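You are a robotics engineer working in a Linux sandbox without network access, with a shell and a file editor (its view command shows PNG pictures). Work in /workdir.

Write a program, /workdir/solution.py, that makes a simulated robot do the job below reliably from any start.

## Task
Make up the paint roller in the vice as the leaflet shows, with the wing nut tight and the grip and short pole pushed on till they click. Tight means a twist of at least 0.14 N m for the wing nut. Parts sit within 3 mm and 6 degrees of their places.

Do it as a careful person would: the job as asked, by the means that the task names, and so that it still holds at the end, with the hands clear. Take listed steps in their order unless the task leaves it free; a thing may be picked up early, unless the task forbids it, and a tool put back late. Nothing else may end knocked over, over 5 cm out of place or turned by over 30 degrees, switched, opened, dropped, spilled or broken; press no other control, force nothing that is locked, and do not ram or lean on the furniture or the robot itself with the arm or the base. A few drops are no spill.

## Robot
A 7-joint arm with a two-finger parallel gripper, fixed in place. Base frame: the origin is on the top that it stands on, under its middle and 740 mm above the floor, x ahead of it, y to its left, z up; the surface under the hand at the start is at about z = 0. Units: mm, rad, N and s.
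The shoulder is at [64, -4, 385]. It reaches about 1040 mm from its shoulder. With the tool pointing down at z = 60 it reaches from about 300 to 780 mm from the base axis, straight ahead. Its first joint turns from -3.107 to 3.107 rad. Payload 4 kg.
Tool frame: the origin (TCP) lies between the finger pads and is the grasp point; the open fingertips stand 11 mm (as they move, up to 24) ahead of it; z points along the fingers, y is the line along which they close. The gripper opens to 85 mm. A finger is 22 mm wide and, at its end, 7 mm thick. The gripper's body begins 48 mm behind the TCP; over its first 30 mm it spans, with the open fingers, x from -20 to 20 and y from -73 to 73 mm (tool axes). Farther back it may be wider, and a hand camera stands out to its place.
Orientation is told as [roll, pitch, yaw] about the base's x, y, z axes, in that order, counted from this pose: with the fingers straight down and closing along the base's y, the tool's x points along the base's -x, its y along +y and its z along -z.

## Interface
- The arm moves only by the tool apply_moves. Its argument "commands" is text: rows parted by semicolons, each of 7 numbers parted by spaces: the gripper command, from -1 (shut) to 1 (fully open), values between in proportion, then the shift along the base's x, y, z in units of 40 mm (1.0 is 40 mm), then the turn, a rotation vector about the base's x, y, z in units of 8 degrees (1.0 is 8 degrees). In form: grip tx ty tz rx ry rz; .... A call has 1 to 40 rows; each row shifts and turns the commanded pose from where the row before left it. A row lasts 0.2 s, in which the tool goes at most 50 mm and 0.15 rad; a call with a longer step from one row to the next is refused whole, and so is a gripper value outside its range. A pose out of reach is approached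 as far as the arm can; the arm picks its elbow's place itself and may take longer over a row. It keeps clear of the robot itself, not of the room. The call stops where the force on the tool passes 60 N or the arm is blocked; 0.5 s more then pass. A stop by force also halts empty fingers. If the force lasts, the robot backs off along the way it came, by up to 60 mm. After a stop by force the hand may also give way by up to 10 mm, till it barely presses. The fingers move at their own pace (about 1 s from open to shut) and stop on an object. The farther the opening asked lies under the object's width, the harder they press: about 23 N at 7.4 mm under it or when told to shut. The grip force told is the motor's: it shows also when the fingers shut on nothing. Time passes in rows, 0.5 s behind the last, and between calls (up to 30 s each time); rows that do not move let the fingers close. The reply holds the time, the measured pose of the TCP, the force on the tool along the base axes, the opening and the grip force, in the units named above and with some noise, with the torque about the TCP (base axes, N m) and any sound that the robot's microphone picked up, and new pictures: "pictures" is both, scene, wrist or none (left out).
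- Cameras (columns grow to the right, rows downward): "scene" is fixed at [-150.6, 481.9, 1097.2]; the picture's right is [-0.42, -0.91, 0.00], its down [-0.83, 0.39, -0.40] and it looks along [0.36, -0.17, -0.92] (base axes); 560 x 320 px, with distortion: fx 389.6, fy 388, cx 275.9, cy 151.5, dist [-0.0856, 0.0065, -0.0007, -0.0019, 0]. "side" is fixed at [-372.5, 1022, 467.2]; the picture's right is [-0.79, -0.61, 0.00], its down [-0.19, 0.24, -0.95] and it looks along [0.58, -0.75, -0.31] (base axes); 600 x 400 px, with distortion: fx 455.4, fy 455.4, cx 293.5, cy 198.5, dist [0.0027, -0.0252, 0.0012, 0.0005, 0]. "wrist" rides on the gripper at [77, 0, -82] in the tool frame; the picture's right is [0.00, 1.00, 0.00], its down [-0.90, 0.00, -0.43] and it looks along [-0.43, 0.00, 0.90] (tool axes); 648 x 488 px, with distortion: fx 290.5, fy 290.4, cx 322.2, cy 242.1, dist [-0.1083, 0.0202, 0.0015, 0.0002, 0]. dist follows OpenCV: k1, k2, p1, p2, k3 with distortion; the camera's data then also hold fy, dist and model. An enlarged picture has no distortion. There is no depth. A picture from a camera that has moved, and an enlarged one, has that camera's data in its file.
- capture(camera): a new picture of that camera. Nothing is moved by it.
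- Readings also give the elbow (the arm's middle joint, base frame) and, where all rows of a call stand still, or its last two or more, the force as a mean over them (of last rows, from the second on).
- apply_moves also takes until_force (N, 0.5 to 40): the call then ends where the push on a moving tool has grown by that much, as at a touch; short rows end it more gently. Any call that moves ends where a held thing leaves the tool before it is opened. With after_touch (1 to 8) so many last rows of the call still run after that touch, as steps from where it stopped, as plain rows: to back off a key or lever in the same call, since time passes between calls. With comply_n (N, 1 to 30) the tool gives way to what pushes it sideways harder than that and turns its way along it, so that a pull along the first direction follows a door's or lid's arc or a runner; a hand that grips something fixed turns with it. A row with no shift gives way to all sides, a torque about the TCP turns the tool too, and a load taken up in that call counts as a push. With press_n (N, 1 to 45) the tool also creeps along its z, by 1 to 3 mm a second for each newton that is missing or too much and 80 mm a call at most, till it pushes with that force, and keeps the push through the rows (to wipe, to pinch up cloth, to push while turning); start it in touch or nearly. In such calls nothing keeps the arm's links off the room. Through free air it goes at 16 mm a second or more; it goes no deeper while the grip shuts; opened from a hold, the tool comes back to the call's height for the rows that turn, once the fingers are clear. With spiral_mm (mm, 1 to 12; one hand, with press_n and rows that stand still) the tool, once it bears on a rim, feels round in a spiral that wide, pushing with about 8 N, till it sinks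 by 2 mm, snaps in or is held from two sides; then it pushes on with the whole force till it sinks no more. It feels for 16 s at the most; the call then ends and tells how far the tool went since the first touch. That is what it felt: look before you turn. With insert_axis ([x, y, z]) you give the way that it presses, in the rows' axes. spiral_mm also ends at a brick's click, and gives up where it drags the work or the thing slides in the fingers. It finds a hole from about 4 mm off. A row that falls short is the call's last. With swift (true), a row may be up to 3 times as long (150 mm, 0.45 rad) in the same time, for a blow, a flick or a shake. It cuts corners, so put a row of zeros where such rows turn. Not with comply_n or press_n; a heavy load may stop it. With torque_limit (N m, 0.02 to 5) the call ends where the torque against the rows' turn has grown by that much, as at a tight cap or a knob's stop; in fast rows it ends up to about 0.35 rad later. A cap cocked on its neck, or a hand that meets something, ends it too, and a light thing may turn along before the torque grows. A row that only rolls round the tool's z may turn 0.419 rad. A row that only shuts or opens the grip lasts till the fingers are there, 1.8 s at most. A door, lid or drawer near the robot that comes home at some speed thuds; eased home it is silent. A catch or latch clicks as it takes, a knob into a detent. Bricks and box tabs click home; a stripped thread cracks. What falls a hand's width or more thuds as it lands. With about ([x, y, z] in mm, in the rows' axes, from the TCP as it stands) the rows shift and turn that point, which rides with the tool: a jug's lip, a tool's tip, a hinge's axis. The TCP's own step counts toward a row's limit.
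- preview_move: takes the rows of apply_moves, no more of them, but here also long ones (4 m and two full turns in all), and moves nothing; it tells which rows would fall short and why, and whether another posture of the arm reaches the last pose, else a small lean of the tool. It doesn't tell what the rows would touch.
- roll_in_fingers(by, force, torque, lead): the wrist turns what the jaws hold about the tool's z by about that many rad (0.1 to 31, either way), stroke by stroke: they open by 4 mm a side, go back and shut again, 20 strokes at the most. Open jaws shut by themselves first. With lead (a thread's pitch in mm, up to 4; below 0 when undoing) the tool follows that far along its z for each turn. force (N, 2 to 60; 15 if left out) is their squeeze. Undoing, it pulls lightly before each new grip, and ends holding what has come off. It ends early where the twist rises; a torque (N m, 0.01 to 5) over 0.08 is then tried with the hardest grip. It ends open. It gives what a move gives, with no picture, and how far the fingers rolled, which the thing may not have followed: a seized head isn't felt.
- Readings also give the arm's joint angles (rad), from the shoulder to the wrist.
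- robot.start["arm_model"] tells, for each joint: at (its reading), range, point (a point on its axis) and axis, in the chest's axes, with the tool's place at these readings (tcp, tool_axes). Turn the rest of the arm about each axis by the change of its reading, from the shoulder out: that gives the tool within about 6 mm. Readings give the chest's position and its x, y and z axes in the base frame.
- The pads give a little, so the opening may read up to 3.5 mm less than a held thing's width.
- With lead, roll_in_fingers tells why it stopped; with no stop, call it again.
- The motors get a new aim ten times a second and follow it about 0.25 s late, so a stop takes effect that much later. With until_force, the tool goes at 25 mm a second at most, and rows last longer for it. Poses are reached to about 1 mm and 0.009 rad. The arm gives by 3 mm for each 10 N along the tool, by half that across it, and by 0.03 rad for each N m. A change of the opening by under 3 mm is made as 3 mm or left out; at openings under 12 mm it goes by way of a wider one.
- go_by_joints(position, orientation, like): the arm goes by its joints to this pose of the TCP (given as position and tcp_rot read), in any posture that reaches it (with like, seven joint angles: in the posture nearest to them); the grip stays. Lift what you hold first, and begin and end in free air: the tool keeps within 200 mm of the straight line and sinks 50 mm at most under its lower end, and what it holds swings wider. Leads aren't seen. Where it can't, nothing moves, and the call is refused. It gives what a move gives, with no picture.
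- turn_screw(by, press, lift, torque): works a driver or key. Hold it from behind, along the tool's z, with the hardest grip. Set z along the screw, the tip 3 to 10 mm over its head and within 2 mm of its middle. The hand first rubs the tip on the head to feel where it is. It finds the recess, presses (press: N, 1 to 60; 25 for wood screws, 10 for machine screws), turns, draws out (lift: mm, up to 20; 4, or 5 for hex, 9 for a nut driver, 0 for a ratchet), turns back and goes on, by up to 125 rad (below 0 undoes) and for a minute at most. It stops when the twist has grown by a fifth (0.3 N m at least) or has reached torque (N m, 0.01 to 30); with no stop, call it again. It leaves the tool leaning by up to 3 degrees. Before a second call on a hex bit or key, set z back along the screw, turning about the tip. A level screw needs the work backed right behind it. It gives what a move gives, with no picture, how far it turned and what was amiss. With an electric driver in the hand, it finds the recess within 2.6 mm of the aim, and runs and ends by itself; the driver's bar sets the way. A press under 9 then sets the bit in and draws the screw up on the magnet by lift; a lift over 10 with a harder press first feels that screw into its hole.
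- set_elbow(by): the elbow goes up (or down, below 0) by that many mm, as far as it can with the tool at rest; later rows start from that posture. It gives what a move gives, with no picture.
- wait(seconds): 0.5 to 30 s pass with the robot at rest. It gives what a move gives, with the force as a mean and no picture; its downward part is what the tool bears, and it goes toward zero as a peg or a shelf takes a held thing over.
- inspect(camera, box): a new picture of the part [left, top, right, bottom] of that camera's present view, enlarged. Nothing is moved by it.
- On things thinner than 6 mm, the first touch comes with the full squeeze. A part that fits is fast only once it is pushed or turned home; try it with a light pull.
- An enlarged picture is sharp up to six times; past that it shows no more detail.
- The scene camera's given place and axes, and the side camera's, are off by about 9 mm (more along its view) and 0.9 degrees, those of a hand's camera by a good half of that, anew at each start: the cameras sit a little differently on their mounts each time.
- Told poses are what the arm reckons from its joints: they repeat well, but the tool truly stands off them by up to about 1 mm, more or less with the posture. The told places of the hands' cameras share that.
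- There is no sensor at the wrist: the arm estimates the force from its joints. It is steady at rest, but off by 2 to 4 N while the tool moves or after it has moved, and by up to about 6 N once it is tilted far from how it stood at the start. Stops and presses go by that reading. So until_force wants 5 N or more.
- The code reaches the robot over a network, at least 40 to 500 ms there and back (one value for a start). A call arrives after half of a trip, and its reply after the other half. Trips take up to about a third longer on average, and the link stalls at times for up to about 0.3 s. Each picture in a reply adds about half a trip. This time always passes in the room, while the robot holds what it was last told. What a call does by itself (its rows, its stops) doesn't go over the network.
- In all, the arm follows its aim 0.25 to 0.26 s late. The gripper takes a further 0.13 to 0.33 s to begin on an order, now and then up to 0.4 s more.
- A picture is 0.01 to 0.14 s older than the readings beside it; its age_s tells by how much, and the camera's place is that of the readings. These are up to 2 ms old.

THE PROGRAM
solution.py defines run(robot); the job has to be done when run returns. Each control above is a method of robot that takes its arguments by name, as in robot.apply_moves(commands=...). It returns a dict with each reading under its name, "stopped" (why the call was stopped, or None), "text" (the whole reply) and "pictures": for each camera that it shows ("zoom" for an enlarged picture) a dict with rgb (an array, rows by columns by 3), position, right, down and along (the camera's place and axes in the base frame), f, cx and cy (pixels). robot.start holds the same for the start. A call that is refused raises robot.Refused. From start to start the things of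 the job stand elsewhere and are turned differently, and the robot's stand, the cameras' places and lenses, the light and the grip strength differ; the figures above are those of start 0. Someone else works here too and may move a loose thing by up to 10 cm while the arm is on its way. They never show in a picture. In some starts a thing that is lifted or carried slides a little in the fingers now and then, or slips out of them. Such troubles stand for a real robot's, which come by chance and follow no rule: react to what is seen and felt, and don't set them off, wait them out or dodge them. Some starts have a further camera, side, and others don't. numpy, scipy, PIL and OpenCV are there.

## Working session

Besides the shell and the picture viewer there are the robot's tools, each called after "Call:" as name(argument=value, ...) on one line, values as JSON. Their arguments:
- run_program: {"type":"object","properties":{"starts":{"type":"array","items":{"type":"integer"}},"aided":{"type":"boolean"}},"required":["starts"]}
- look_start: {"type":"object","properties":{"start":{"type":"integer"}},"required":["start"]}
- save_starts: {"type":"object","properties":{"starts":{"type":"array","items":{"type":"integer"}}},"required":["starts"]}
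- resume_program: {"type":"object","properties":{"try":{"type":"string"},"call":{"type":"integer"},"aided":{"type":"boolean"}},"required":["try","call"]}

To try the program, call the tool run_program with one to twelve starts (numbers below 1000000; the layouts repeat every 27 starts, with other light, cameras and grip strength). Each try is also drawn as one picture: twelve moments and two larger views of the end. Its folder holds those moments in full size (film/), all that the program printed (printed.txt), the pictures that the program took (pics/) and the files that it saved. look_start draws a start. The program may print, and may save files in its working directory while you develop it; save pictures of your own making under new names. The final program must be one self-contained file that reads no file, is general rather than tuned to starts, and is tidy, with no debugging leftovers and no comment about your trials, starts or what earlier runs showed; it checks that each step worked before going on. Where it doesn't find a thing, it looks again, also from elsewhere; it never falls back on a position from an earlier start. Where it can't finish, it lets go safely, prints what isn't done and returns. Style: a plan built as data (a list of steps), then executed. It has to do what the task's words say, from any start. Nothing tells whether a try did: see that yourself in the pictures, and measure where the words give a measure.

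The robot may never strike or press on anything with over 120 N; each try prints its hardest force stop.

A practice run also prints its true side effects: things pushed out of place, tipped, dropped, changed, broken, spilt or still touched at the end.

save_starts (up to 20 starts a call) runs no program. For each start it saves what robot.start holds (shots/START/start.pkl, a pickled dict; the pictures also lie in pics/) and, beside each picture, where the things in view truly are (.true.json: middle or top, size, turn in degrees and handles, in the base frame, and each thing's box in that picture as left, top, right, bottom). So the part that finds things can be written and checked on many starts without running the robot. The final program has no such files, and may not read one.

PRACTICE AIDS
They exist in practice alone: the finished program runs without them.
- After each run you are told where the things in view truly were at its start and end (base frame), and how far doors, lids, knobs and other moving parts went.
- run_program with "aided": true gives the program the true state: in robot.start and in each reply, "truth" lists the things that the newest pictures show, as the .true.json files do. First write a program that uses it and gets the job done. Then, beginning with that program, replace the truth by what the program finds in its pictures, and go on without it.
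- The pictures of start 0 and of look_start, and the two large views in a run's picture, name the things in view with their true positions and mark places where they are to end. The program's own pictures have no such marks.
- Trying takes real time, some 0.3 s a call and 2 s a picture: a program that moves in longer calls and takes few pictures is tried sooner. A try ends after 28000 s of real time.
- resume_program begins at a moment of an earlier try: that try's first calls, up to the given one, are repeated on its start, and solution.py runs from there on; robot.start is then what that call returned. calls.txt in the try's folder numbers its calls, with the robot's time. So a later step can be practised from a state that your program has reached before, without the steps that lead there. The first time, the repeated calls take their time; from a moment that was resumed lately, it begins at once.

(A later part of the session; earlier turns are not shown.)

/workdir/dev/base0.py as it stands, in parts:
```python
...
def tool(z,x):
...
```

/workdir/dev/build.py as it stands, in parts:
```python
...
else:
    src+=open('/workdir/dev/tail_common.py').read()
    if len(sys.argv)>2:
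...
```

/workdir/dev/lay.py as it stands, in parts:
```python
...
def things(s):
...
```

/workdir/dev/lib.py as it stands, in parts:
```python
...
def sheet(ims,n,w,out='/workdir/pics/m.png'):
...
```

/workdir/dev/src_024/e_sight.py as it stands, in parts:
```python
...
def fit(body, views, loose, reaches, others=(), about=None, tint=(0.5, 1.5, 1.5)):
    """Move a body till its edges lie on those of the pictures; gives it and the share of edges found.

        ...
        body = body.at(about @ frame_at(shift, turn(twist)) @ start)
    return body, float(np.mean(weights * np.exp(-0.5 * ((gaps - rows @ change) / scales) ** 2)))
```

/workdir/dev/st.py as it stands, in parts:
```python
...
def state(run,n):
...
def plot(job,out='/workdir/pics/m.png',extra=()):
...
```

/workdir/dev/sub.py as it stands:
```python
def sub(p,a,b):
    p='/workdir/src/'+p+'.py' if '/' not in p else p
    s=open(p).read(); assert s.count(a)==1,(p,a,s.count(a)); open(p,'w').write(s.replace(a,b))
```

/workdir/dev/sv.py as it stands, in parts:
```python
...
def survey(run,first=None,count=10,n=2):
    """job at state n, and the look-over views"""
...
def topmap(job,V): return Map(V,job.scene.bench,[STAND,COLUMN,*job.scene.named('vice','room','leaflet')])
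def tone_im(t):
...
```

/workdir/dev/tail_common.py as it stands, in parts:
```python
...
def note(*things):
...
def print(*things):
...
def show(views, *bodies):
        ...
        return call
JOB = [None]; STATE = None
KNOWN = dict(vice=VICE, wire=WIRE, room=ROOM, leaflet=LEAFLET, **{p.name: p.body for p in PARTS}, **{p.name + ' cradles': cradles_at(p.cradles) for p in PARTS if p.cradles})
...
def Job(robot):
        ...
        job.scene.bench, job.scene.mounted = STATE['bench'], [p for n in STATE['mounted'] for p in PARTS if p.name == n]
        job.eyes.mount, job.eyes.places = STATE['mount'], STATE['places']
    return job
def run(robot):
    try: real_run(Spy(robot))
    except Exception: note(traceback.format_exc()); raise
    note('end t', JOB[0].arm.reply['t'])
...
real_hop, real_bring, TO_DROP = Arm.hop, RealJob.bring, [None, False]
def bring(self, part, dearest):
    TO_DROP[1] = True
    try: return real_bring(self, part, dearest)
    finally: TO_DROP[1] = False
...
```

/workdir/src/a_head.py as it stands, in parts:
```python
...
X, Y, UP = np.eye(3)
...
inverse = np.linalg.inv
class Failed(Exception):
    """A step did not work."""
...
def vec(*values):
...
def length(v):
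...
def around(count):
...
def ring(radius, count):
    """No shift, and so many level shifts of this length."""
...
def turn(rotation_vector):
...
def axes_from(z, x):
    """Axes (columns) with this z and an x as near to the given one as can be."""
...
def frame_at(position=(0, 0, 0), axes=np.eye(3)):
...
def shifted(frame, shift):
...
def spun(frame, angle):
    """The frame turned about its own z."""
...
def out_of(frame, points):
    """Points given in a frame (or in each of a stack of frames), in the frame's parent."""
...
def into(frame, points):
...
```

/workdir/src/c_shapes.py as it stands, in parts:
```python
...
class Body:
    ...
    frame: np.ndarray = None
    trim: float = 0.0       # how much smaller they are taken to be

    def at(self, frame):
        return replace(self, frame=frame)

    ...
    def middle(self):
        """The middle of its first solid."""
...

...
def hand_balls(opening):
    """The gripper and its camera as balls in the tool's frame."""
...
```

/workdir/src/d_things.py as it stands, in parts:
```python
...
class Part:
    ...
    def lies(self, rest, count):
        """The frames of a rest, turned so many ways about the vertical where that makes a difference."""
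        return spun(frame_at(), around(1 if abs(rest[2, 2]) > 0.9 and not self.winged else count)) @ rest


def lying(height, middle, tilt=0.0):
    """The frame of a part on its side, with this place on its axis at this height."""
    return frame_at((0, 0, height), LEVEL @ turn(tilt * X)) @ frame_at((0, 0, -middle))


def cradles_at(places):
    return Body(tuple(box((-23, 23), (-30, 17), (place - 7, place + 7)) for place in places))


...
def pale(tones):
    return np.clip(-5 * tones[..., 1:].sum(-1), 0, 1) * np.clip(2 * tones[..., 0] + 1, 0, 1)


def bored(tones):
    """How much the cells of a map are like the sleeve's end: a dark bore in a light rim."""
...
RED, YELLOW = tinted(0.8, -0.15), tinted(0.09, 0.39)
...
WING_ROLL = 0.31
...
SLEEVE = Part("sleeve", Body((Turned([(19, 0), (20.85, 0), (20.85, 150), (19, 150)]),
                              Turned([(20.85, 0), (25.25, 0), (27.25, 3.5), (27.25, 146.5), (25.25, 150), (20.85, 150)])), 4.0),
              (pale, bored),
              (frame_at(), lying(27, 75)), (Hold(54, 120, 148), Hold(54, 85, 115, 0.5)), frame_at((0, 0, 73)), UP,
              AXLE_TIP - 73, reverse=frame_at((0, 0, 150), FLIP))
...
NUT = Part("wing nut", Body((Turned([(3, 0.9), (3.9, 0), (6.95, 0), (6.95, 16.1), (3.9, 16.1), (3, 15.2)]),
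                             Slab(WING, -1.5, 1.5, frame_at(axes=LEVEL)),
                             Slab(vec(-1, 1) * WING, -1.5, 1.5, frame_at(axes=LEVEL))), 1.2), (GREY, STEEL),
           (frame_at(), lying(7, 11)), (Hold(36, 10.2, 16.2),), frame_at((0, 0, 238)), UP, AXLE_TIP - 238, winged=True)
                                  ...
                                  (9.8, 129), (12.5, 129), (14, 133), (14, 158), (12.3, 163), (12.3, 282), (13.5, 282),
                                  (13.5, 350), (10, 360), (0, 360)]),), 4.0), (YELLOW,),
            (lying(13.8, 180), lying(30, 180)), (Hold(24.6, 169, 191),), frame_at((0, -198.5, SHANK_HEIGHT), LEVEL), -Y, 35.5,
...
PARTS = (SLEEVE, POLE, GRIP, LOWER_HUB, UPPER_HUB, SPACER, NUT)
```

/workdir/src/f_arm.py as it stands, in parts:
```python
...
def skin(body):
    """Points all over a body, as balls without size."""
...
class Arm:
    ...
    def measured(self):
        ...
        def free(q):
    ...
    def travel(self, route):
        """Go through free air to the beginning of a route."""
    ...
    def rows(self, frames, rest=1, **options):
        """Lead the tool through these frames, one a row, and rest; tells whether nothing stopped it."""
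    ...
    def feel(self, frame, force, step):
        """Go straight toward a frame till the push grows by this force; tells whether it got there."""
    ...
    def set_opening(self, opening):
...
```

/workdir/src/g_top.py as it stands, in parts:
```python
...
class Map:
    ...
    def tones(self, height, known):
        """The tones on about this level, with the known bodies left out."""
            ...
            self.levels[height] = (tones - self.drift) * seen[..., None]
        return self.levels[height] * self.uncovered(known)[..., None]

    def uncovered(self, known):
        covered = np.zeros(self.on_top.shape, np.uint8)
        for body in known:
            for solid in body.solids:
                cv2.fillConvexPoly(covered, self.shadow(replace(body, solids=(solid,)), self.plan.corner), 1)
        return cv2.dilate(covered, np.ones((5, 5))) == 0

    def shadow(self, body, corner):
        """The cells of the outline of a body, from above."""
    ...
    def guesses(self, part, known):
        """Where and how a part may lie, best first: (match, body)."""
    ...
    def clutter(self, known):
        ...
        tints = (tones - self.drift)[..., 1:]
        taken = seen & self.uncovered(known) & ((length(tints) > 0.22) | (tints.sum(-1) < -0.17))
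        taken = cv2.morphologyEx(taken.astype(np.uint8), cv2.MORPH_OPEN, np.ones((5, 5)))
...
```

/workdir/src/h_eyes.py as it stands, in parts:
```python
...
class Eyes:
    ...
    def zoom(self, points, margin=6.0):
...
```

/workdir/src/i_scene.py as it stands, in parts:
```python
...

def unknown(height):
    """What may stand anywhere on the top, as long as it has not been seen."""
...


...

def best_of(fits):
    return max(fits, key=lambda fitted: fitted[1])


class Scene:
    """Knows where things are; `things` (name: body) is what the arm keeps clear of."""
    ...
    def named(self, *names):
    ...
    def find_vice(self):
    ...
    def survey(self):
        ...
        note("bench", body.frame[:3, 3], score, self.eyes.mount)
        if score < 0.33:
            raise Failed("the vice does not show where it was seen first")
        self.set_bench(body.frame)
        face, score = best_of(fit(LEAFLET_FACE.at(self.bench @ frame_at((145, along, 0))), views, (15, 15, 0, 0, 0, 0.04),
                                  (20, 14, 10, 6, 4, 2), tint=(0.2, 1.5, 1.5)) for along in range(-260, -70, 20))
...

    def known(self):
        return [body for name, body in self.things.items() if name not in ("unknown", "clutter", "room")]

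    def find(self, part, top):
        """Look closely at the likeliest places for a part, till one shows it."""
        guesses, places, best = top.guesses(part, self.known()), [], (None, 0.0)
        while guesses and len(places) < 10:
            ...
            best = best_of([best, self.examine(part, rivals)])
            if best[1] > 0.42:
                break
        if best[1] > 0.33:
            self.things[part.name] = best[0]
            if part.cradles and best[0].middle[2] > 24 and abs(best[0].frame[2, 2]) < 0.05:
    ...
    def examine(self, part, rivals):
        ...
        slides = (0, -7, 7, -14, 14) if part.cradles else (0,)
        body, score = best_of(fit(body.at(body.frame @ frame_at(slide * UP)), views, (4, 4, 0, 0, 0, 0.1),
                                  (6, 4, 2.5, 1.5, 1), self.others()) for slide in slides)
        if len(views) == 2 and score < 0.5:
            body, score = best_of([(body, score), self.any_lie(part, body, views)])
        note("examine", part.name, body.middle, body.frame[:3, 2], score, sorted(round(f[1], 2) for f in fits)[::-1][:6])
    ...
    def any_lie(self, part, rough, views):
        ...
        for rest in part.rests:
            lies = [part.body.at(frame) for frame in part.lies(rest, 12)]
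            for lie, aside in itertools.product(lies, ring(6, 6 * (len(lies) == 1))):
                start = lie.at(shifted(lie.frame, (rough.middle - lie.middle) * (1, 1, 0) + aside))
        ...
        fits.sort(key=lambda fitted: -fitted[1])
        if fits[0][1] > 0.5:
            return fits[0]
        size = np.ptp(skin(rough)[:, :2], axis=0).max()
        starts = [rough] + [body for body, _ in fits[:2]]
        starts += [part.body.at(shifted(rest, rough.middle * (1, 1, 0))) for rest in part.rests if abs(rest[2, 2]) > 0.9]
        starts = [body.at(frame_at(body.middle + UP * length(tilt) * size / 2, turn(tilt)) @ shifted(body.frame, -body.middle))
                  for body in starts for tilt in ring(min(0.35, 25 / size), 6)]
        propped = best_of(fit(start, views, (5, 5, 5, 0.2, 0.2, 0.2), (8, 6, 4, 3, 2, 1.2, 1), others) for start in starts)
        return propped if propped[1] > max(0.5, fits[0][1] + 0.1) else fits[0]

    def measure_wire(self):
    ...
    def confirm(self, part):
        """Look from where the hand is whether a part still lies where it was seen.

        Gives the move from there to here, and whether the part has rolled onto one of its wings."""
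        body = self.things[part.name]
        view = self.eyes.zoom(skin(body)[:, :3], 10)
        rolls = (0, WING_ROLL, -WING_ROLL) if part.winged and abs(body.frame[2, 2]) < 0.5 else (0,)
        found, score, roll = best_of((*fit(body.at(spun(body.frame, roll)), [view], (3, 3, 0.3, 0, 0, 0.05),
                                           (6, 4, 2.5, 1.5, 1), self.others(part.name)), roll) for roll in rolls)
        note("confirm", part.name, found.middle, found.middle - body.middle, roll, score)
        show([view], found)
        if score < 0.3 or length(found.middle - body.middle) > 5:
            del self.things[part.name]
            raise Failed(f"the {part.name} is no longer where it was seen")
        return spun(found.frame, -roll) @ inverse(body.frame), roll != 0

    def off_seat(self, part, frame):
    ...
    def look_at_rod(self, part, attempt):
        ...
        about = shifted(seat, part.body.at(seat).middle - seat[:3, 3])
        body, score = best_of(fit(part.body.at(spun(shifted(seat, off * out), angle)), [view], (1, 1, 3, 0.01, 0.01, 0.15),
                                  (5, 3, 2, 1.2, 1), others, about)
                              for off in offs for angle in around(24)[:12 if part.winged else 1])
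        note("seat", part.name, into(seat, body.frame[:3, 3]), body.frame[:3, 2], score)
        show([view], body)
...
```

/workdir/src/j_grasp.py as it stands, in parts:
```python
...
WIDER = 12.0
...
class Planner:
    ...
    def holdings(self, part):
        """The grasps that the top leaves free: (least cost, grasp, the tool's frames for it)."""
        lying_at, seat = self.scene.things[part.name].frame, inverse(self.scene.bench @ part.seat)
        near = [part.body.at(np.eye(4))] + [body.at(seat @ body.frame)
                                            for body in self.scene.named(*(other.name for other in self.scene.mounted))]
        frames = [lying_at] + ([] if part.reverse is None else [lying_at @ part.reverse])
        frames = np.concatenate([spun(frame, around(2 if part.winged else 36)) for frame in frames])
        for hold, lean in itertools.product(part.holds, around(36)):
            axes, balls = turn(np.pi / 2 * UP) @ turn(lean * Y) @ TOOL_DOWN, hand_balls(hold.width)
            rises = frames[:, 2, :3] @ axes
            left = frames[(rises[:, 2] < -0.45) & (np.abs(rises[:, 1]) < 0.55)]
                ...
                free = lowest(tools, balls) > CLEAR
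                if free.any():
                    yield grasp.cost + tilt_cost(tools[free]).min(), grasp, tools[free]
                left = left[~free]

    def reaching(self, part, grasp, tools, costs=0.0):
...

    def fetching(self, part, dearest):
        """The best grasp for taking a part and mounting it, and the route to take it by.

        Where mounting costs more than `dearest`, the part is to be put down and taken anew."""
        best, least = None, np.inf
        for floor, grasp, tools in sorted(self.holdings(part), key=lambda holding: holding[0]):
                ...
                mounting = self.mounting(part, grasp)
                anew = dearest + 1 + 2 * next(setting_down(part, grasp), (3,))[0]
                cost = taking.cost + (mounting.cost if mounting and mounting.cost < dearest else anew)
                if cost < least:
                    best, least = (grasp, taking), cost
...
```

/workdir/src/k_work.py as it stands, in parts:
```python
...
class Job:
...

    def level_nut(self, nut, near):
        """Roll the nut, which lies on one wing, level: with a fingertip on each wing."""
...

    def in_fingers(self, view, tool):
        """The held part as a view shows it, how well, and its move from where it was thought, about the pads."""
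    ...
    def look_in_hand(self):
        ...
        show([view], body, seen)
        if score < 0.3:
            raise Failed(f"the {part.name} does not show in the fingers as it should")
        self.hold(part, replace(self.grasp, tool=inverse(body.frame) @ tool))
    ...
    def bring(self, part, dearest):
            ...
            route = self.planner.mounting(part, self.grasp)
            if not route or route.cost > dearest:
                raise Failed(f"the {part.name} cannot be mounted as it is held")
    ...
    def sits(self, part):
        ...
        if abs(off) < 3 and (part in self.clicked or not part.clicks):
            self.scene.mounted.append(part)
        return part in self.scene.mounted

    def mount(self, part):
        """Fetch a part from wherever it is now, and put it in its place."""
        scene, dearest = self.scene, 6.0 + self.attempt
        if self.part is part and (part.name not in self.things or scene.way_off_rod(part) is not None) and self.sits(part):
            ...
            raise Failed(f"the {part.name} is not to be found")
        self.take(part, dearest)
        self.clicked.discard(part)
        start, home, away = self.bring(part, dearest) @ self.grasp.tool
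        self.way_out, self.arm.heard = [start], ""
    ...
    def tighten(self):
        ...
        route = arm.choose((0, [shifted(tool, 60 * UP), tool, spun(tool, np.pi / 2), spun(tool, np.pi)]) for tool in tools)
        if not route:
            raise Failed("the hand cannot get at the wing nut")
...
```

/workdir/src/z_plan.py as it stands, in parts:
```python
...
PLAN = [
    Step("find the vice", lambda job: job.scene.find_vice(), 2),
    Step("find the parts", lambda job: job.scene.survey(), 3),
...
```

View /workdir/pics/m.png

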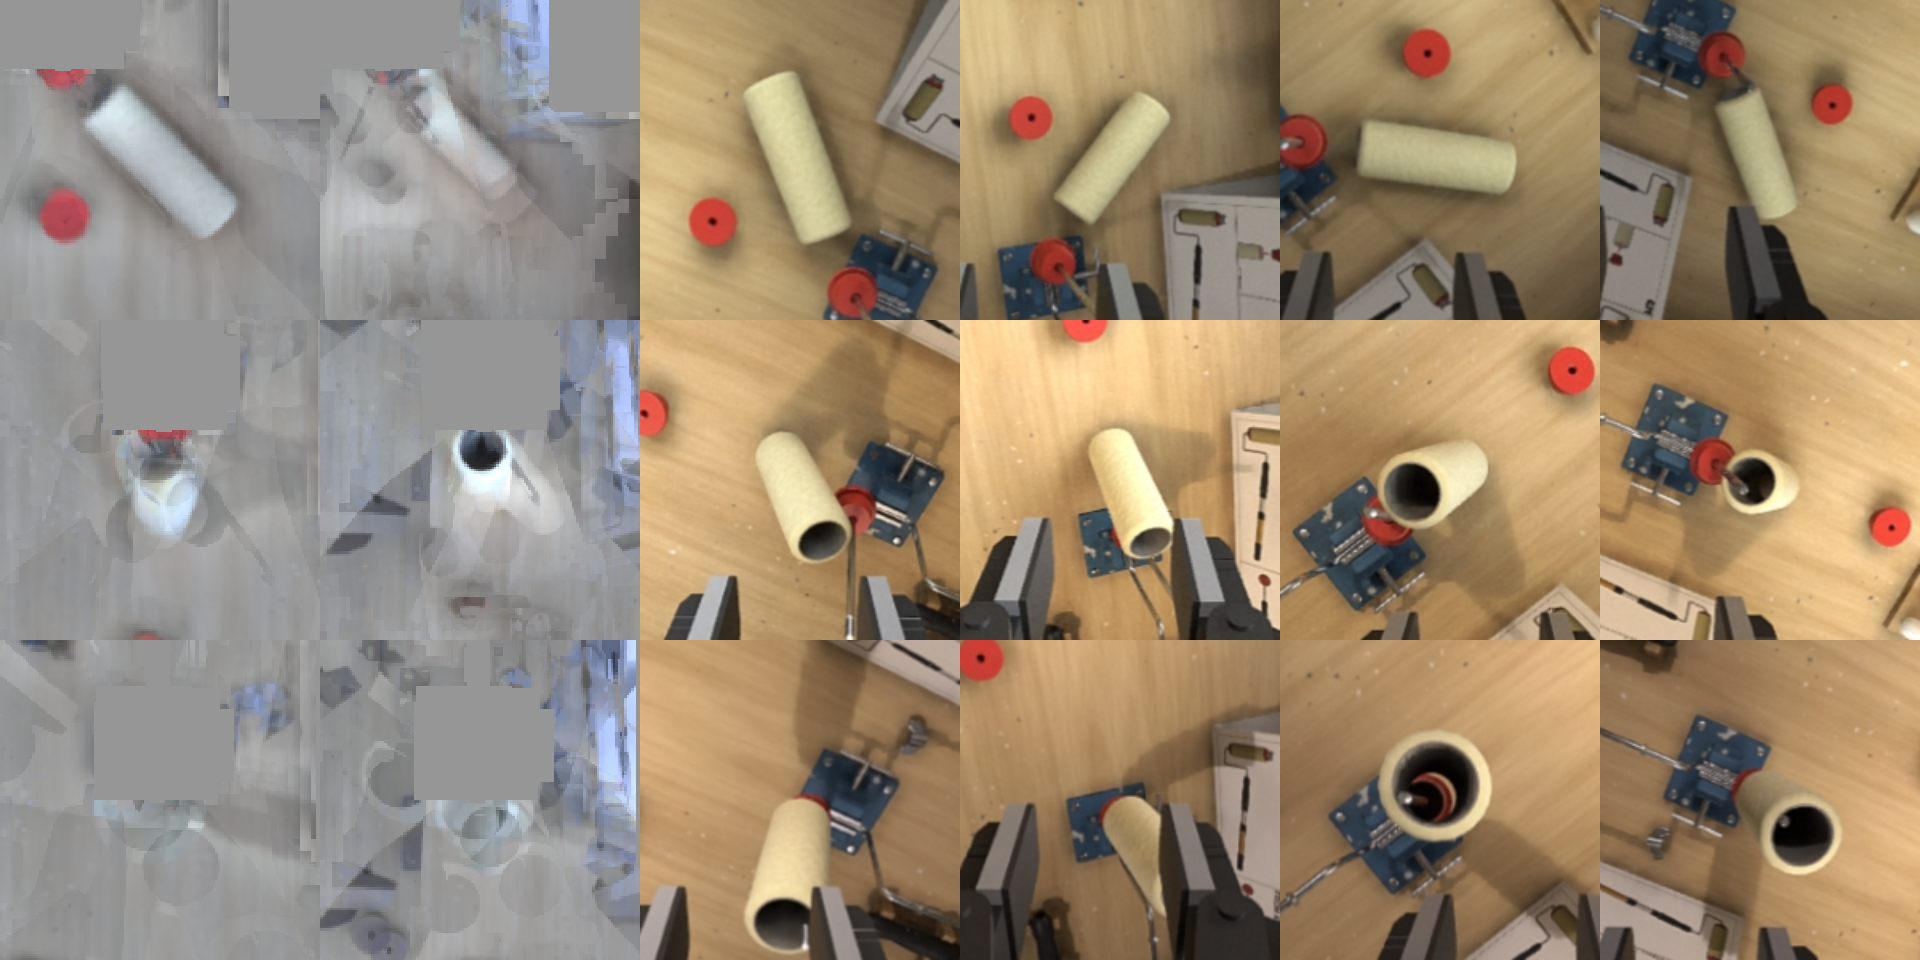

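```bash
cd /workdir && cp -r src dev/src_025 && cat > /tmp/e2.py <<'EOF'
exec(open('dev/sub.py').read())
# scores
sub('c_shapes','''    trim: float = 0.0       # how much smaller they are taken to be
''','''    trim: float = 0.0       # how much smaller they are taken to be
    crisp: float = 1.0      # how well their edges show in pictures
''')
sub('e_sight','''    return body, float(np.mean(weights * np.exp(-0.5 * ((gaps - rows @ change) / scales) ** 2)))
''','''    found = weights * np.exp(-0.5 * ((gaps - rows @ change) / scales) ** 2)
    return body, float(found.sum() / max(len(found), 60) / body.crisp)
''')
sub('d_things','''(25.25, 150), (20.85, 150)])), 4.0),
              (pale, bored),
              (frame_at(), lying(27, 75)),''','''(25.25, 150), (20.85, 150)])),
                             4.0, crisp=0.68),
              (pale, bored), (frame_at(), lying(27, 75)),''')
sub('d_things','''(13.5, 350), (10, 360), (0, 360)]),), 4.0), (YELLOW,),''','''(13.5, 350), (10, 360), (0, 360)]),), 4.0, crisp=0.8), (YELLOW,),''')
sub('d_things','''    return np.clip(-5 * tones[..., 1:].sum(-1), 0, 1) * np.clip(2 * tones[..., 0] + 1, 0, 1)
''','''    """How much tones are like the fleece: lighter and less red than the wood, but not grey."""
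    light, red, yellow = np.moveaxis(tones, -1, 0)
    return np.clip([8 * light, -35 * red, 1.5 + 15 * (yellow - red)], 0, 1).prod(0)
''')
sub('d_things','''        return spun(frame_at(), around(1 if abs(rest[2, 2]) > 0.9 and not self.winged else count)) @ rest
''','''        return spun(frame_at(), around(1 if abs(rest[2, 2]) > 0.9 and not self.winged else count)) @ rest

    def rolls(self, frame):
        """This frame, and those into which a winged part on its side can roll from there."""
        others = spun(frame, WING_ROLL * vec(1, -1, 2, -2)) if self.winged and abs(frame[2, 2]) < 0.5 else []
        return [frame] + [other for other in others if abs(other[2, 0]) < 1.3 * WING_ROLL]

    def on_wing(self, frame):
        """Whether it has rolled so that one wing is down on the top."""
        return self.winged and abs(frame[2, 2]) < 0.3 and abs(frame[2, 0]) > WING_ROLL / 2 and frame[2, 3] < 9
''')
# masks
sub('g_top','''        return self.levels[height] * self.uncovered(known)[..., None]

    def uncovered(self, known):
        covered = np.zeros(self.on_top.shape, np.uint8)
        for body in known:
            for solid in body.solids:
                cv2.fillConvexPoly(covered, self.shadow(replace(body, solids=(solid,)), self.plan.corner), 1)
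        return cv2.dilate(covered, np.ones((5, 5))) == 0
''','''        return self.levels[height] * self.uncovered(height, known)[..., None]

    def uncovered(self, height, known):
        """The cells where no known body comes near this level."""
        covered = np.zeros(self.on_top.shape, np.uint8)
        for piece in (replace(body, solids=(solid,)) for body in known for solid in body.solids):
            heights = skin(piece)[:, 2]
            if heights.min() - 60 < height < heights.max() + 60:
                cv2.fillConvexPoly(covered, self.shadow(piece, self.plan.corner), 1)
        return cv2.dilate(covered, np.ones((5, 5))) == 0
''')
sub('g_top','seen & self.uncovered(known) &','seen & self.uncovered(10, known) &')
sub('i_scene','''    def known(self):
        return [body for name, body in self.things.items() if name not in ("unknown", "clutter", "room")]
''','''    def known(self, *skip):
        return [body for name, body in self.things.items() if name not in (*skip, "unknown", "clutter", "room")]
''')
sub('i_scene','top.guesses(part, self.known()), [], (None, 0.0)','top.guesses(part, self.known(part.name + " cradles")), [], (None, 0.0)')
sub('i_scene','''            if best[1] > 0.42:
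                break
        if best[1] > 0.33:
''','''            if best[1] > SURE:
                break
        if best[1] > LIKELY:
''')
sub('i_scene','''def unknown(height):''','''LIKELY, SURE = 0.43, 0.52       # shares of a part's edges that pictures must show


def unknown(height):''')
sub('i_scene','''def best_of(fits):''','''def best_of(fits):''')
sub('i_scene','''        body, score = best_of(fit(body.at(body.frame @ frame_at(slide * UP)), views, (4, 4, 0, 0, 0, 0.1),
                                  (6, 4, 2.5, 1.5, 1), self.others()) for slide in slides)
        if len(views) == 2 and score < 0.5:
''','''        body, score = best_of(fit(body.at(frame @ frame_at(slide * UP)), views, (4, 4, 0, 0, 0, 0.1), (6, 4, 2.5, 1.5, 1),
                                  self.others()) for slide in slides for frame in part.rolls(body.frame))
        if len(views) == 2 and score < SURE:
''')
sub('i_scene','''            lies = [part.body.at(frame) for frame in part.lies(rest, 12)]
''','''            lies = [part.body.at(frame) for rolled in part.rolls(rest) for frame in part.lies(rolled, 12)]
''')
sub('i_scene','''        if fits[0][1] > 0.5:
            return fits[0]
        size = np.ptp(skin(rough)[:, :2], axis=0).max()
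        starts = [rough] + [body for body, _ in fits[:2]]
        starts += [part.body.at(shifted(rest, rough.middle * (1, 1, 0))) for rest in part.rests if abs(rest[2, 2]) > 0.9]
        starts = [body.at(frame_at(body.middle + UP * length(tilt) * size / 2, turn(tilt)) @ shifted(body.frame, -body.middle))
                  for body in starts for tilt in ring(min(0.35, 25 / size), 6)]
        propped = best_of(fit(start, views, (5, 5, 5, 0.2, 0.2, 0.2), (8, 6, 4, 3, 2, 1.2, 1), others) for start in starts)
        return propped if propped[1] > max(0.5, fits[0][1] + 0.1) else fits[0]
''','''        if fits[0][1] > SURE:
            return fits[0]
        size = np.ptp(skin(rough)[:, :2], axis=0).max()
        starts = [rough] + [body for body, _ in fits[:2]]
        starts += [part.body.at(shifted(rest, rough.middle * (1, 1, 0))) for rest in part.rests if abs(rest[2, 2]) > 0.9]
        propped = best_of(fit(tilted(start, tilt), views, (5, 5, 5, 0.2, 0.2, 0.2), (8, 6, 4, 3, 2, 1.2, 1), others)
                          for start in starts for tilt in ring(min(0.3, 25 / size), 6))
        return propped if propped[1] > max(SURE, fits[0][1] + 0.1) else fits[0]
''')
sub('i_scene','''class Scene:''','''def tilted(body, tilt):
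    """A body tilted about its top, and standing as low as before."""
    points = skin(body)[:, :3]
    top = vec(*body.middle[:2], points[:, 2].max())
    move = frame_at(top, turn(tilt)) @ frame_at(-top)
    return body.at(shifted(move @ body.frame, (points[:, 2].min() - out_of(move, points)[:, 2].min()) * UP))


class Scene:''')
sub('i_scene','''        """Look from where the hand is whether a part still lies where it was seen.

        Gives the move from there to here, and whether the part has rolled onto one of its wings."""
        body = self.things[part.name]
        view = self.eyes.zoom(skin(body)[:, :3], 10)
        rolls = (0, WING_ROLL, -WING_ROLL) if part.winged and abs(body.frame[2, 2]) < 0.5 else (0,)
        found, score, roll = best_of((*fit(body.at(spun(body.frame, roll)), [view], (3, 3, 0.3, 0, 0, 0.05),
                                           (6, 4, 2.5, 1.5, 1), self.others(part.name)), roll) for roll in rolls)
        note("confirm", part.name, found.middle, found.middle - body.middle, roll, score)
        show([view], found)
        if score < 0.3 or length(found.middle - body.middle) > 5:
            del self.things[part.name]
            raise Failed(f"the {part.name} is no longer where it was seen")
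        return spun(found.frame, -roll) @ inverse(body.frame), roll != 0
''','''        """Look from where the hand is whether a part still lies as it was seen; gives the small move from there to here."""
        body = self.things.pop(part.name)
        view = self.eyes.zoom(skin(body)[:, :3], 10)
        found, score = best_of(fit(body.at(frame), [view], (3, 3, 0.3, 0, 0, 0.05), (6, 4, 2.5, 1.5, 1), self.others())
                               for frame in part.rolls(body.frame))
        note("confirm", part.name, found.middle, found.middle - body.middle, found.frame[2, 0], score)
        show([view], found)
        if score < LIKELY or length(found.middle - body.middle) > 8:
            raise Failed(f"the {part.name} is no longer where it was seen")
        self.things[part.name] = found
        if length(found.middle - body.middle) > 4 or abs(found.frame[2, 0] - body.frame[2, 0]) > 0.1:
            raise Failed(f"the {part.name} lies a little differently now")
        return found.frame @ inverse(body.frame)
''')
sub('i_scene','''        body, score = best_of(fit(part.body.at(spun(shifted(seat, off * out), angle)), [view], (1, 1, 3, 0.01, 0.01, 0.15),
                                  (5, 3, 2, 1.2, 1), others, about)
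                              for off in offs for angle in around(24)[:12 if part.winged else 1])
''','''        starts = [spun(shifted(seat, off * out), angle) for off in offs for angle in around(24)[:12 if part.winged else 1]]
        starts += [shifted(seat, 20 * out + aside) for aside in ring(13, 8) if part is SLEEVE and attempt]
        body, score = best_of(fit(part.body.at(start), [view], (1, 1, 3, 0.01, 0.01, 0.15), (5, 3, 2, 1.2, 1), others, about)
                              for start in starts)
''')
sub('i_scene','''        if score < 0.33:
            del self.things[part.name]
            return np.inf
''','''        if score < SURE:
            del self.things[part.name]
            return np.inf
''')
# grasps
sub('j_grasp','''        frames = [lying_at] + ([] if part.reverse is None else [lying_at @ part.reverse])
        frames = np.concatenate([spun(frame, around(2 if part.winged else 36)) for frame in frames])
''','''        frames = [lying_at] + ([] if part.reverse is None else [lying_at @ part.reverse])
        if part.on_wing(lying_at):
            frames = [frame_at(lying_at[:3, 3] - 3 * UP, axes_from(lying_at[:3, 2], np.cross(UP, lying_at[:3, 2])))]
        frames = np.concatenate([spun(frame, around(2 if part.winged else 36)) for frame in frames])
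''')
sub('j_grasp','''                if free.any():
                    yield grasp.cost + tilt_cost(tools[free]).min(), grasp, tools[free]
''','''                if free.any():
                    grasp = replace(grasp, tool=inverse(lying_at) @ tools[free][0]) if part.winged else grasp
                    yield grasp.cost + tilt_cost(tools[free]).min(), grasp, tools[free]
''')
sub('j_grasp','''        """The grasps that the top leaves free: (least cost, grasp, the tool's frames for it)."""
''','''        """The grasps that the top leaves free: (least cost, grasp, the tool's frames for it).

        A part that lies on a wing is taken with the fingers level, and low down."""
''')
sub('j_grasp','''    def fetching(self, part, dearest):
        """The best grasp for taking a part and mounting it, and the route to take it by.

        Where mounting costs more than `dearest`, the part is to be put down and taken anew."""
''','''    def fetching(self, part):
        """The best grasp for taking a part and mounting it, and the route to take it by.

        With a grasp that does not do for mounting, the part is to be put down and taken anew."""
''')
sub('j_grasp','''                anew = dearest + 1 + 2 * next(setting_down(part, grasp), (3,))[0]
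                cost = taking.cost + (mounting.cost if mounting and mounting.cost < dearest else anew)
''','''                cost = taking.cost + (mounting.cost if mounting else 12 + 2 * next(setting_down(part, grasp), (3,))[0])
''')
s=open('src/k_work.py').read()
a=s.index('    def level_nut'); b=s.index('    def in_fingers')
s=s[:a]+'''    def take(self, part):
        """Pick a part up."""
        arm, (grasp, route) = self.arm, self.planner.fetching(part)
        note("take", part.name, inverse(grasp.tool)[:3, 2:].T, (route.way[0] - route.way[2])[:3, 3], route.cost)
        arm.set_opening(grasp.width + WIDER)
        arm.travel(route)
        arm.rows([], 2)
        above, near, there, raised, away = self.scene.confirm(part) @ route.way
        arm.move(above)
        self.lower(near, there)
        self.was, lying_at = there @ inverse(grasp.tool), self.things.pop(part.name).frame
        if part.on_wing(lying_at):
            self.touch_top(there)
            grasp = replace(grasp, tool=inverse(self.was) @ arm.measured, width=grasp.width - 1)
        arm.set_opening(0)
        note("shut", self.arm.width, into(there, self.arm.measured[:3, 3]), self.arm.force)
        if abs(arm.width - grasp.width) > 4:
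            arm.set_opening(max(arm.width, grasp.width) + WIDER)
            self.draw_back()
            raise Failed(f"the fingers did not shut on the {part.name}")
        self.hold(part, grasp)
        self.way_out = [away, raised]
        self.draw_back()
        self.expect_hold()

    def touch_top(self, frame):
        """Go on down from this frame till the fingertips just touch the top."""
        for _ in range(2):
            self.arm.feel(shifted(frame, -6 * UP), TOUCH, 1.0)
            note("touch", (self.arm.measured - frame)[:3, 3], self.arm.force)
        self.arm.move(shifted(self.arm.measured, 0.5 * UP))

'''+s[b:]
open('src/k_work.py','w').write(s)
sub('k_work','''        if score < 0.3:
            raise Failed(f"the {part.name} does not show in''','''        if score < LIKELY:
            raise Failed(f"the {part.name} does not show in''')
sub('k_work','def bring(self, part, dearest):','def bring(self, part):')
sub('k_work','if not route or route.cost > dearest:','if not route:')
sub('k_work','''            self.scene.mounted.append(part)
''','''            self.scene.mounted.append(part)
            if not part.winged:
                self.things[part.name] = part.body.at(self.scene.bench @ part.seat)
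''')
sub('k_work','scene, dearest = self.scene, 6.0 + self.attempt','scene = self.scene')
sub('k_work','self.take(part, dearest)','self.take(part)')
sub('k_work','self.bring(part, dearest)','self.bring(part)')
sub('z_plan','job.scene.find_vice(), 2)','job.scene.find_vice(), 3)')
sub('/workdir/dev/tail_common.py','''def bring(self, part, dearest):
    TO_DROP[1] = True
    try: return real_bring(self, part, dearest)''','''def bring(self, part):
    TO_DROP[1] = True
    try: return real_bring(self, part)''')
EOF
python3 /tmp/e2.py && python3 dev/build.py && grep -h "\] bring" runs/02[45]*/log.txt | awk '{print $4}' | sort -n | awk '{a[NR]=$1} END{print NR,a[1],a[int(NR/2)],a[int(NR*.9)],a[NR]}'; cat dev/t36.py | head -20; cat dev/t32.py
```

```text
145 0.02 0.91 2.29 6.66
exec(open('dev/sv.py').read())
import re
RUNS=sorted(glob.glob('runs/024_start*'))+['runs/022_start0','runs/022_start2','runs/022_start4']
def truth_of(run):
    T={}
    for f in sorted(glob.glob(f'runs/{run}/show*.pkl'))[:12]:
        for t in pickle.load(open(f,'rb'))['truth'] or []:
            if not any(length(np.array(t['centre'])-c)<15 for c in T.get(t['name'],[])): T.setdefault(t['name'],[]).append(np.array(t['centre']))
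    return T
if __name__=='__main__':
  ims=[]
  for d in RUNS:
    run=d.split('/')[1]
    job,V=survey(run); top=topmap(job,V); K=job.scene.named('vice','wire','leaflet')
    T=truth_of(run); xy=job.things['sleeve'].middle[:2] if 'sleeve' in job.things else (432,640)
    t=top.tones(147,K); c=((np.array(xy)-top.plan.corner[:2])/2).astype(int); w=t[c[1]-30:c[1]+30,c[0]-30:c[0]+30]
    ims+=[cv2.resize(tone_im(w),(240,240),interpolation=0)]
    pickle.dump(dict(levels={h:top.tones(h,K) for h in (10,30,50,150)},corner=top.plan.corner,things={k:b.frame for k,b in job.things.items()},xy=xy),open(f'/tmp/map_{run}.pkl','wb'))
    print(run,xy,w[30,30],w[30,41],w[30,50])
  sheet(ims,5,240)
exec(open('dev/t23.py').read().split("if __name__")[0])
def note(*a): pass
def random_scene(seed):
    rng=np.random.default_rng(seed); s=[0,2,4,5,6,7,9,10][seed%8]; sc=make(s)
    small=(SLEEVE,LOWER_HUB,UPPER_HUB,SPACER,NUT)
    for p in small: del sc.things[p.name]
    for p in small:
        while True:
            xy=out_of(sc.bench,(rng.uniform(-250,200),rng.uniform(-180,280),0))
            if not 330<length(xy)<850: continue
            b=p.body.at(frame_at(xy,turn(rng.uniform(0,6.3)*UP))@p.rests[1 if p is NUT else 0]); pts=skin(b)[:,:3]
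            if min(o.distance(pts,60).min() for o in sc.arm.bodies())>20: break
        sc.things[p.name]=b
    return s,sc
def go(arm,route,tag):
    p=arm.path_to(route.posture,OVER_LOOSE_THINGS); low=p is None
    if low: p=arm.path_to(route.posture,18)
    arm.reply=dict(arm.reply,**{'joint angles':route.posture})
    return f'{tag}NOPATH' if p is None else f'{tag}low' if low else ''
if __name__=='__main__':
  for seed in range(int(sys.argv[1]),int(sys.argv[2])):
    s,sc=random_scene(seed); P=Planner(sc); arm=sc.arm; out=[]; t0=time.time()
    for part in (SPACER,LOWER_HUB,SLEEVE,UPPER_HUB,NUT,GRIP,POLE):
        at=into(sc.bench,sc.things[part.name].middle)[:2].round().astype(int).tolist()
        try:
            g,t=P.fetching(part,6); arm.reply=dict(arm.reply,grip_width=85); w=go(arm,t,'t')
            del sc.things[part.name]; arm.load=part.body.at(inverse(g.tool)); arm.reply['grip_width']=g.width
            m=P.mounting(part,g)
            if m: w+=go(arm,m,'m')
            if w or not m or t.cost>4.5 or m.cost>3.6: out.append(f'{part.name}{at} take {t.cost:.1f} mount {m and round(m.cost,1)} {w}')
        except Failed as e: out.append(f'{part.name}{at} FAILED')
        arm.load=None
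        sc.things[part.name]=part.body.at(sc.bench@part.seat); sc.mounted.append(part)
        if m:
            q=m.posture[None]
            for f in [*between(m.way[0],m.way[1],35,.2),*between(m.way[1],m.way[2],35,.2)]: q=arm.kinematics.follow(q,f)[0]
            arm.reply=dict(arm.reply,**{'joint angles':q[0]})
    print(seed,s,f'{time.time()-t0:.0f}s',out,flush=True)
```

```bash
cd /workdir && sed -i 's/P.fetching(part,6)/P.fetching(part)/' dev/t32.py && cat > dev/t48.py <<'EOF'
exec(open('dev/sv.py').read())
cases=[(r.split('/')[1],None,10,2,None) for r in sorted(glob.glob('runs/02[45]_*'))]
cases=[('025_start35',232,6,5,(397,592)),('025_start32',233,6,5,(309,455))]+cases
for run,first,cnt,n,xy in cases[int(sys.argv[1])::2]:
    job,V=survey(run,first,cnt,n); top=topmap(job,V); K=job.scene.named('vice','wire','leaflet',*[p.name for p in job.scene.mounted])
    xy=xy or (job.things['sleeve'].middle[:2] if 'sleeve' in job.things else (432,640))
    G=top.guesses(SLEEVE,K); out=[]
    for m,b in G:
        if all(length(b.middle[:2]-o[3])>22 for o in out): out.append((round(m,2),int(length(b.middle[:2]-xy)),int(b.middle[2]),b.middle[:2]))
    print(run,[o[:3] for o in out[:4]],flush=True)
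EOF
(python3 dev/t48.py 0 > /tmp/a0 &  python3 dev/t48.py 1 > /tmp/a1; wait); cat /tmp/a0 /tmp/a1
```

```text
025_start35 [(0.74, 1, 27), (0.47, 257, 75), (0.42, 54, 75), (0.33, 373, 75)]
024_start1 [(1.33, 1, 75), (0.41, 182, 75), (0.37, 131, 75), (0.33, 228, 27)]
024_start11 [(1.29, 5, 75), (0.41, 208, 75), (0.37, 212, 75), (0.35, 416, 75)]
024_start13 [(1.28, 2, 75), (0.48, 496, 75), (0.39, 196, 75), (0.39, 348, 75)]
024_start30 [(1.25, 2, 75), (0.48, 414, 75), (0.42, 228, 75), (0.37, 465, 75)]
024_start6 [(1.34, 0, 75), (0.45, 161, 75), (0.32, 290, 75), (0.31, 251, 27)]
024_start8 [(1.25, 1, 75), (0.41, 429, 75), (0.34, 406, 75), (0.31, 511, 27)]
025_start27 [(1.46, 0, 75), (0.44, 287, 75), (0.32, 378, 75), (0.32, 107, 75)]
025_start29 [(1.37, 1, 75), (0.4, 230, 75), (0.35, 371, 75), (0.32, 455, 75)]
025_start32 [(1.26, 4, 75), (0.4, 305, 75), (0.4, 238, 75), (0.37, 204, 75)]
025_start34 [(1.28, 1, 75), (0.36, 324, 75), (0.34, 361, 75), (0.32, 316, 75)]
025_start36 [(1.29, 2, 75), (0.35, 25, 27), (0.35, 439, 75), (0.29, 151, 75)]
025_start38 [(1.27, 2, 75), (0.43, 210, 75), (0.41, 423, 75), (0.4, 267, 75)]
025_start32 [(0.49, 359, 75), (0.44, 353, 75), (0.43, 298, 75), (0.4, 263, 75)]
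024_start10 [(0.92, 3, 75), (0.44, 34, 26), (0.36, 464, 75), (0.35, 478, 75)]
024_start12 [(1.25, 1, 75), (0.53, 325, 75), (0.38, 235, 75), (0.37, 250, 75)]
024_start3 [(1.26, 0, 75), (0.4, 294, 75), (0.37, 318, 75), (0.35, 400, 75)]
024_start5 [(1.34, 4, 75), (0.4, 207, 75), (0.4, 315, 75), (0.37, 237, 75)]
024_start7 [(1.3, 0, 75), (0.39, 326, 75), (0.37, 315, 75), (0.35, 409, 27)]
024_start9 [(1.26, 2, 75), (0.49, 383, 75), (0.48, 444, 75), (0.41, 310, 75)]
025_start28 [(1.28, 3, 75), (0.45, 196, 75), (0.4, 111, 75), (0.39, 246, 75)]
025_start31 [(1.35, 0, 75), (0.42, 338, 75), (0.34, 331, 75), (0.33, 256, 75)]
025_start33 [(1.26, 0, 75), (0.38, 42, 75), (0.35, 530, 75), (0.35, 166, 75)]
025_start35 [(1.25, 3, 75), (0.38, 541, 75), (0.34, 435, 75), (0.3, 43, 26)]
025_start37 [(1.25, 3, 75), (0.5, 32, 26), (0.38, 239, 75), (0.38, 464, 75)]
025_start40 [(1.21, 2, 75), (0.55, 500, 75), (0.5, 582, 75), (0.4, 232, 75)]
```

```bash
cd /workdir && python3 - <<'EOF'
exec(open('dev/sub.py').read())
sub('g_top','if heights.min() - 60 < height < heights.max() + 60:','if heights.min() - 60 < height < heights.max() + 40:')
EOF
cat > dev/t49.py <<'EOF'
exec(open('dev/sv.py').read())
job,V=survey('025_start32',233,6,5); top=topmap(job,V); K=job.scene.named('vice','wire','leaflet',*[p.name for p in job.scene.mounted]); xy=(309,455)
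G=top.guesses(SLEEVE,K); print([(round(m,2),int(length(b.middle[:2]-xy)),int(b.middle[2])) for m,b in G[:4]])
c=((np.array(xy)-top.plan.corner[:2])/2).astype(int); ims=[]
for h in (130,150):
    t=top.tones(h,K); w=t[c[1]-50:c[1]+50,c[0]-50:c[0]+50]; ims.append(cv2.resize(tone_im(w),(400,400),interpolation=0))
    b=bored(t)[c[1]-50:c[1]+50,c[0]-50:c[0]+50]; ims.append(cv2.resize(np.repeat((b*160).astype(np.uint8)[...,None],3,2),(400,400),interpolation=0))
sheet(ims,4,400)
EOF
python3 dev/t49.py
```

```text
[(1.22, 24, 75), (0.49, 359, 75), (0.44, 353, 75), (0.43, 298, 75)]
```

View /workdir/pics/m.png

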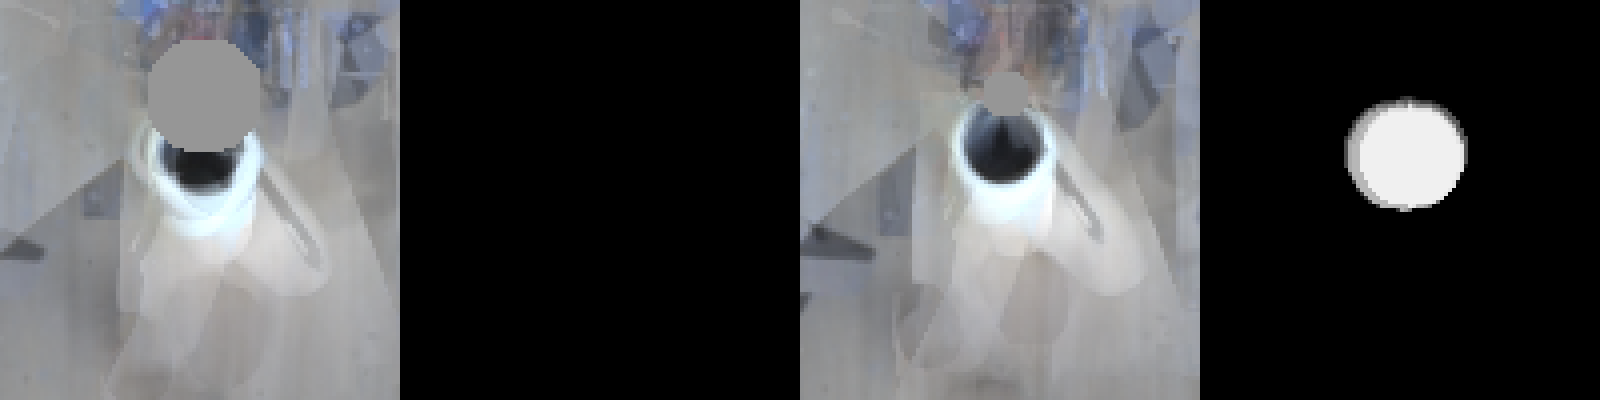

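```bash
cd /workdir && python3 - <<'EOF'
exec(open('dev/sub.py').read())
sub('/workdir/dev/tail_common.py','''        job.eyes.mount, job.eyes.places = STATE['mount'], STATE['places']
''','''        job.eyes.mount, job.eyes.places = STATE['mount'], STATE['places']
        if LOST:
            CALLS[0] += LOST[1] - STATE['calls']; job.arm.aim, job.arm.opening = job.arm.measured, job.arm.width
            job.things.pop(LOST[0]); job.part = [p for p in PARTS if p.name == LOST[0]][0]
''')
sub('/workdir/dev/tail_common.py','JOB = [None]; STATE = None','JOB = [None]; STATE = LOST = None')
EOF
cat > dev/t50.py <<'EOF'
exec(open('dev/st.py').read())
def note(*a): pass
rng=np.random.default_rng(1)
for run in ('025_start34','025_start36','025_start40','025_start37'):
  for k in range(4):
    job=state(run,7); sc=job.scene; old=sc.things['wing nut']
    f=frame_at(old.middle*(1,1,0),turn(rng.uniform(0,6.3)*UP))@spun(NUT.rests[1],rng.choice([-1,1])*WING_ROLL)
    sc.things['wing nut']=NUT.body.at(f); t0=time.time()
    try:
        g,r=job.planner.fetching(NUT); m=job.planner.mounting(NUT,g); tool=r.way[2]
        b=hand_balls(36); P=out_of(tool,b[:,:3]); k=(P[:,2]-b[:,3]).argmin()
        print(run,NUT.on_wing(f),'take',round(r.cost,1),'mount',m and round(m.cost,1),'tool z',tool[2,:3],'lowest',(P[k,2]-b[k,3]).round(1),'axial',into(f,P[k])[2].round(1),f'{time.time()-t0:.0f}s')
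    except Failed as e: print(run,e)
EOF
python3 dev/t50.py; grep -n "thud\|DROPPED" runs/025_start3[46]/log.txt runs/025_start40/log.txt | grep -B1 nut
```

```text
025_start34 True take 2.3 mount 2.8 tool z [-0.  0. -1.] lowest 2.0 axial 24.2 1s
025_start34 True take 2.4 mount 2.8 tool z [-0.  0. -1.] lowest 2.0 axial 15.7 1s
025_start34 True take 2.3 mount 2.6 tool z [-0. -0. -1.] lowest 2.0 axial 5.7 1s
025_start34 True take 2.3 mount 2.8 tool z [-0.  0. -1.] lowest 2.0 axial 15.7 1s
025_start36 True take 3.3 mount 2.7 tool z [-0. -0. -1.] lowest 2.0 axial 5.7 1s
025_start36 the hand cannot get at the wing nut
025_start36 the hand cannot get at the wing nut
025_start36 the hand cannot get at the wing nut
025_start40 True take 2.3 mount 2.9 tool z [-0.  0. -1.] lowest 2.0 axial 24.2 1s
025_start40 True take 2.4 mount 2.9 tool z [-0.  0. -1.] lowest 2.0 axial 24.2 1s
025_start40 True take 2.3 mount 2.9 tool z [-0.  0. -1.] lowest 2.0 axial 24.2 1s
025_start40 True take 2.3 mount 2.9 tool z [-0.  0. -1.] lowest 2.0 axial 15.7 1s
025_start37 the hand cannot get at the wing nut
025_start37 the hand cannot get at the wing nut
025_start37 the hand cannot get at the wing nut
025_start37 the hand cannot get at the wing nut
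runs/025_start34/log.txt:132:[1488s c428]     apply_moves  thud [301.5, 436.1, 327.0] [1.0, -0.3, 0.4]
runs/025_start34/log.txt:133:[1488s c428] DROPPED wing nut [301.5 436.1 327. ]
runs/025_start36/log.txt:86:[899s c299] DROPPED wing nut [272.9 505.9  93.9]
--
runs/025_start40/log.txt:149:[1692s c508]     apply_moves  thud [328.0, 401.4, 301.0] [1.3, -0.4, 1.2]
runs/025_start40/log.txt:150:[1692s c508] DROPPED wing nut [328.  401.4 301. ]
```

```bash
cd /workdir && cat > dev/t51.py <<'EOF'
exec(open('dev/st.py').read())
ims=[]
for run in ('025_start36','025_start37'):
    job=state(run,7); print(into(job.scene.bench,job.things['wing nut'].middle)); ims.append(plot(job,None)[150:850,150:850])
cv2.imwrite('pics/m.png',np.hstack(ims))
EOF
python3 dev/t51.py; grep -h "take wing" runs/02[45]*/log.txt | cut -c1-170
```

```text
[-34.43 301.19   7.01]
[ -19.83 -169.08    7.95]
[1258s c462] take wing nut [[-0.98  0.    0.17] [13.    0.   18.21]] [ 0.    0.   49.06] 2.37
[892s c318] take wing nut [[-0.87 -0.   -0.5 ] [ 5.43  0.   27.1 ]] [ 0.    0.   49.51] 2.61
[1073s c371] take wing nut [[  0.94  -0.     0.34] [-16.4   -0.    15.99]] [ 0.    0.   49.52] 2.24
[841s c279] take wing nut [[-0.98  0.   -0.17] [13.    0.   22.79]] [30.    0.   49.09] 2.34
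[874s c326] take wing nut [[-0.98  0.   -0.17] [13.    0.   22.79]] [30.    0.   49.09] 2.35
[833s c269] take wing nut [[-0.98  0.   -0.17] [13.    0.   22.79]] [ 0.    0.   49.09] 2.01
[823s c269] take wing nut [[-1.  -0.   0. ] [13.2 -0.  18.5]] [ 0.    0.   49.15] 2.26
[837s c275] take wing nut [[-0.98  0.   -0.17] [13.    0.   22.79]] [-0.    0.   49.09] 2.45
[1009s c406] take wing nut [[-0.98  0.   -0.17] [13.    0.   22.79]] [ 0.    0.   49.09] 2.38
[1334s c374] take wing nut [[  1.   -0.   -0. ] [-13.2  -0.   18.5]] [ 0.    0.   49.05] 1.87
[1621s c499] take wing nut [[-0.98  0.   -0.17] [13.    0.   22.79]] [ 0.   -0.   49.04] 1.98
[1721s c477] take wing nut [[-1.  -0.   0. ] [13.2 -0.  18.5]] [ 0.    0.   49.15] 2.33
[1470s c406] take wing nut [[-0.98  0.   -0.17] [13.    0.   22.79]] [ 0.    0.   49.04] 2.28
[1509s c437] take wing nut [[-0.  -0.  -1. ] [-0.  -0.  23.7]] [ 0.08 -0.01 59.11] 1.74
[1923s c540] take wing nut [[-0.98  0.   -0.17] [13.    0.   22.79]] [ 0.    0.   49.04] 1.79
[1955s c596] take wing nut [[-0.98  0.   -0.17] [13.    0.   22.79]] [ 0.    0.   49.04] 1.66
[1984s c651] take wing nut [[-0.98  0.   -0.17] [13.    0.   22.79]] [ 0.    0.   49.04] 1.66
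[2014s c708] take wing nut [[-0.98  0.   -0.17] [13.    0.   22.79]] [ 0.    0.   49.04] 1.67
[870s c279] take wing nut [[  1.   -0.   -0. ] [-13.2  -0.   18.5]] [ 0.    0.   49.05] 2.01
[924s c308] take wing nut [[-0.  -0.  -1. ] [-0.  -0.  23.7]] [ 0.06 -0.03 59.12] 1.67
[949s c317] take wing nut [[-0.  -0.  -1. ] [-0.  -0.  23.7]] [-0. -0. 59.] 1.7
[974s c327] take wing nut [[-0.  -0.  -1. ] [-0.  -0.  23.7]] [ 0.01 -0.05 59.05] 1.66
[998s c337] take wing nut [[-0.  -0.  -1. ] [-0.  -0.  23.7]] [-0.01  0.   58.97] 1.67
[1021s c348] take wing nut [[-0.  -0.  -1. ] [-0.  -0.  23.7]] [-0.02 -0.03 59.07] 1.69
[1345s c373] take wing nut [[  0.87  -0.     0.5 ] [-17.43  -0.    13.9 ]] [ 0.    0.   49.48] 2.68
[1392s c412] take wing nut [[ 0.94 -0.   -0.34] [-8.4   0.   25.01]] [ 0.    0.   49.43] 2.24
[1426s c470] take wing nut [[ 0.77  0.   -0.64] [-4.11 -0.   28.98]] [ 0.    0.   50.03] 2.54
[891s c271] take wing nut [[-1.  -0.   0. ] [13.2 -0.  18.5]] [ 0.    0.   49.15] 1.9
[1666s c485] take wing nut [[-0.98  0.   -0.17] [13.    0.   22.79]] [ 0.    0.   49.04] 2.01
[1709s c518] take wing nut [[-0.  -0.  -1. ] [-0.  -0.  23.7]] [-0.03 -0.   59.03] 1.78
[1731s c528] take wing nut [[-0.  -0.  -1. ] [-0.  -0.  23.7]] [-0.01  0.04 59.06] 1.81
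```

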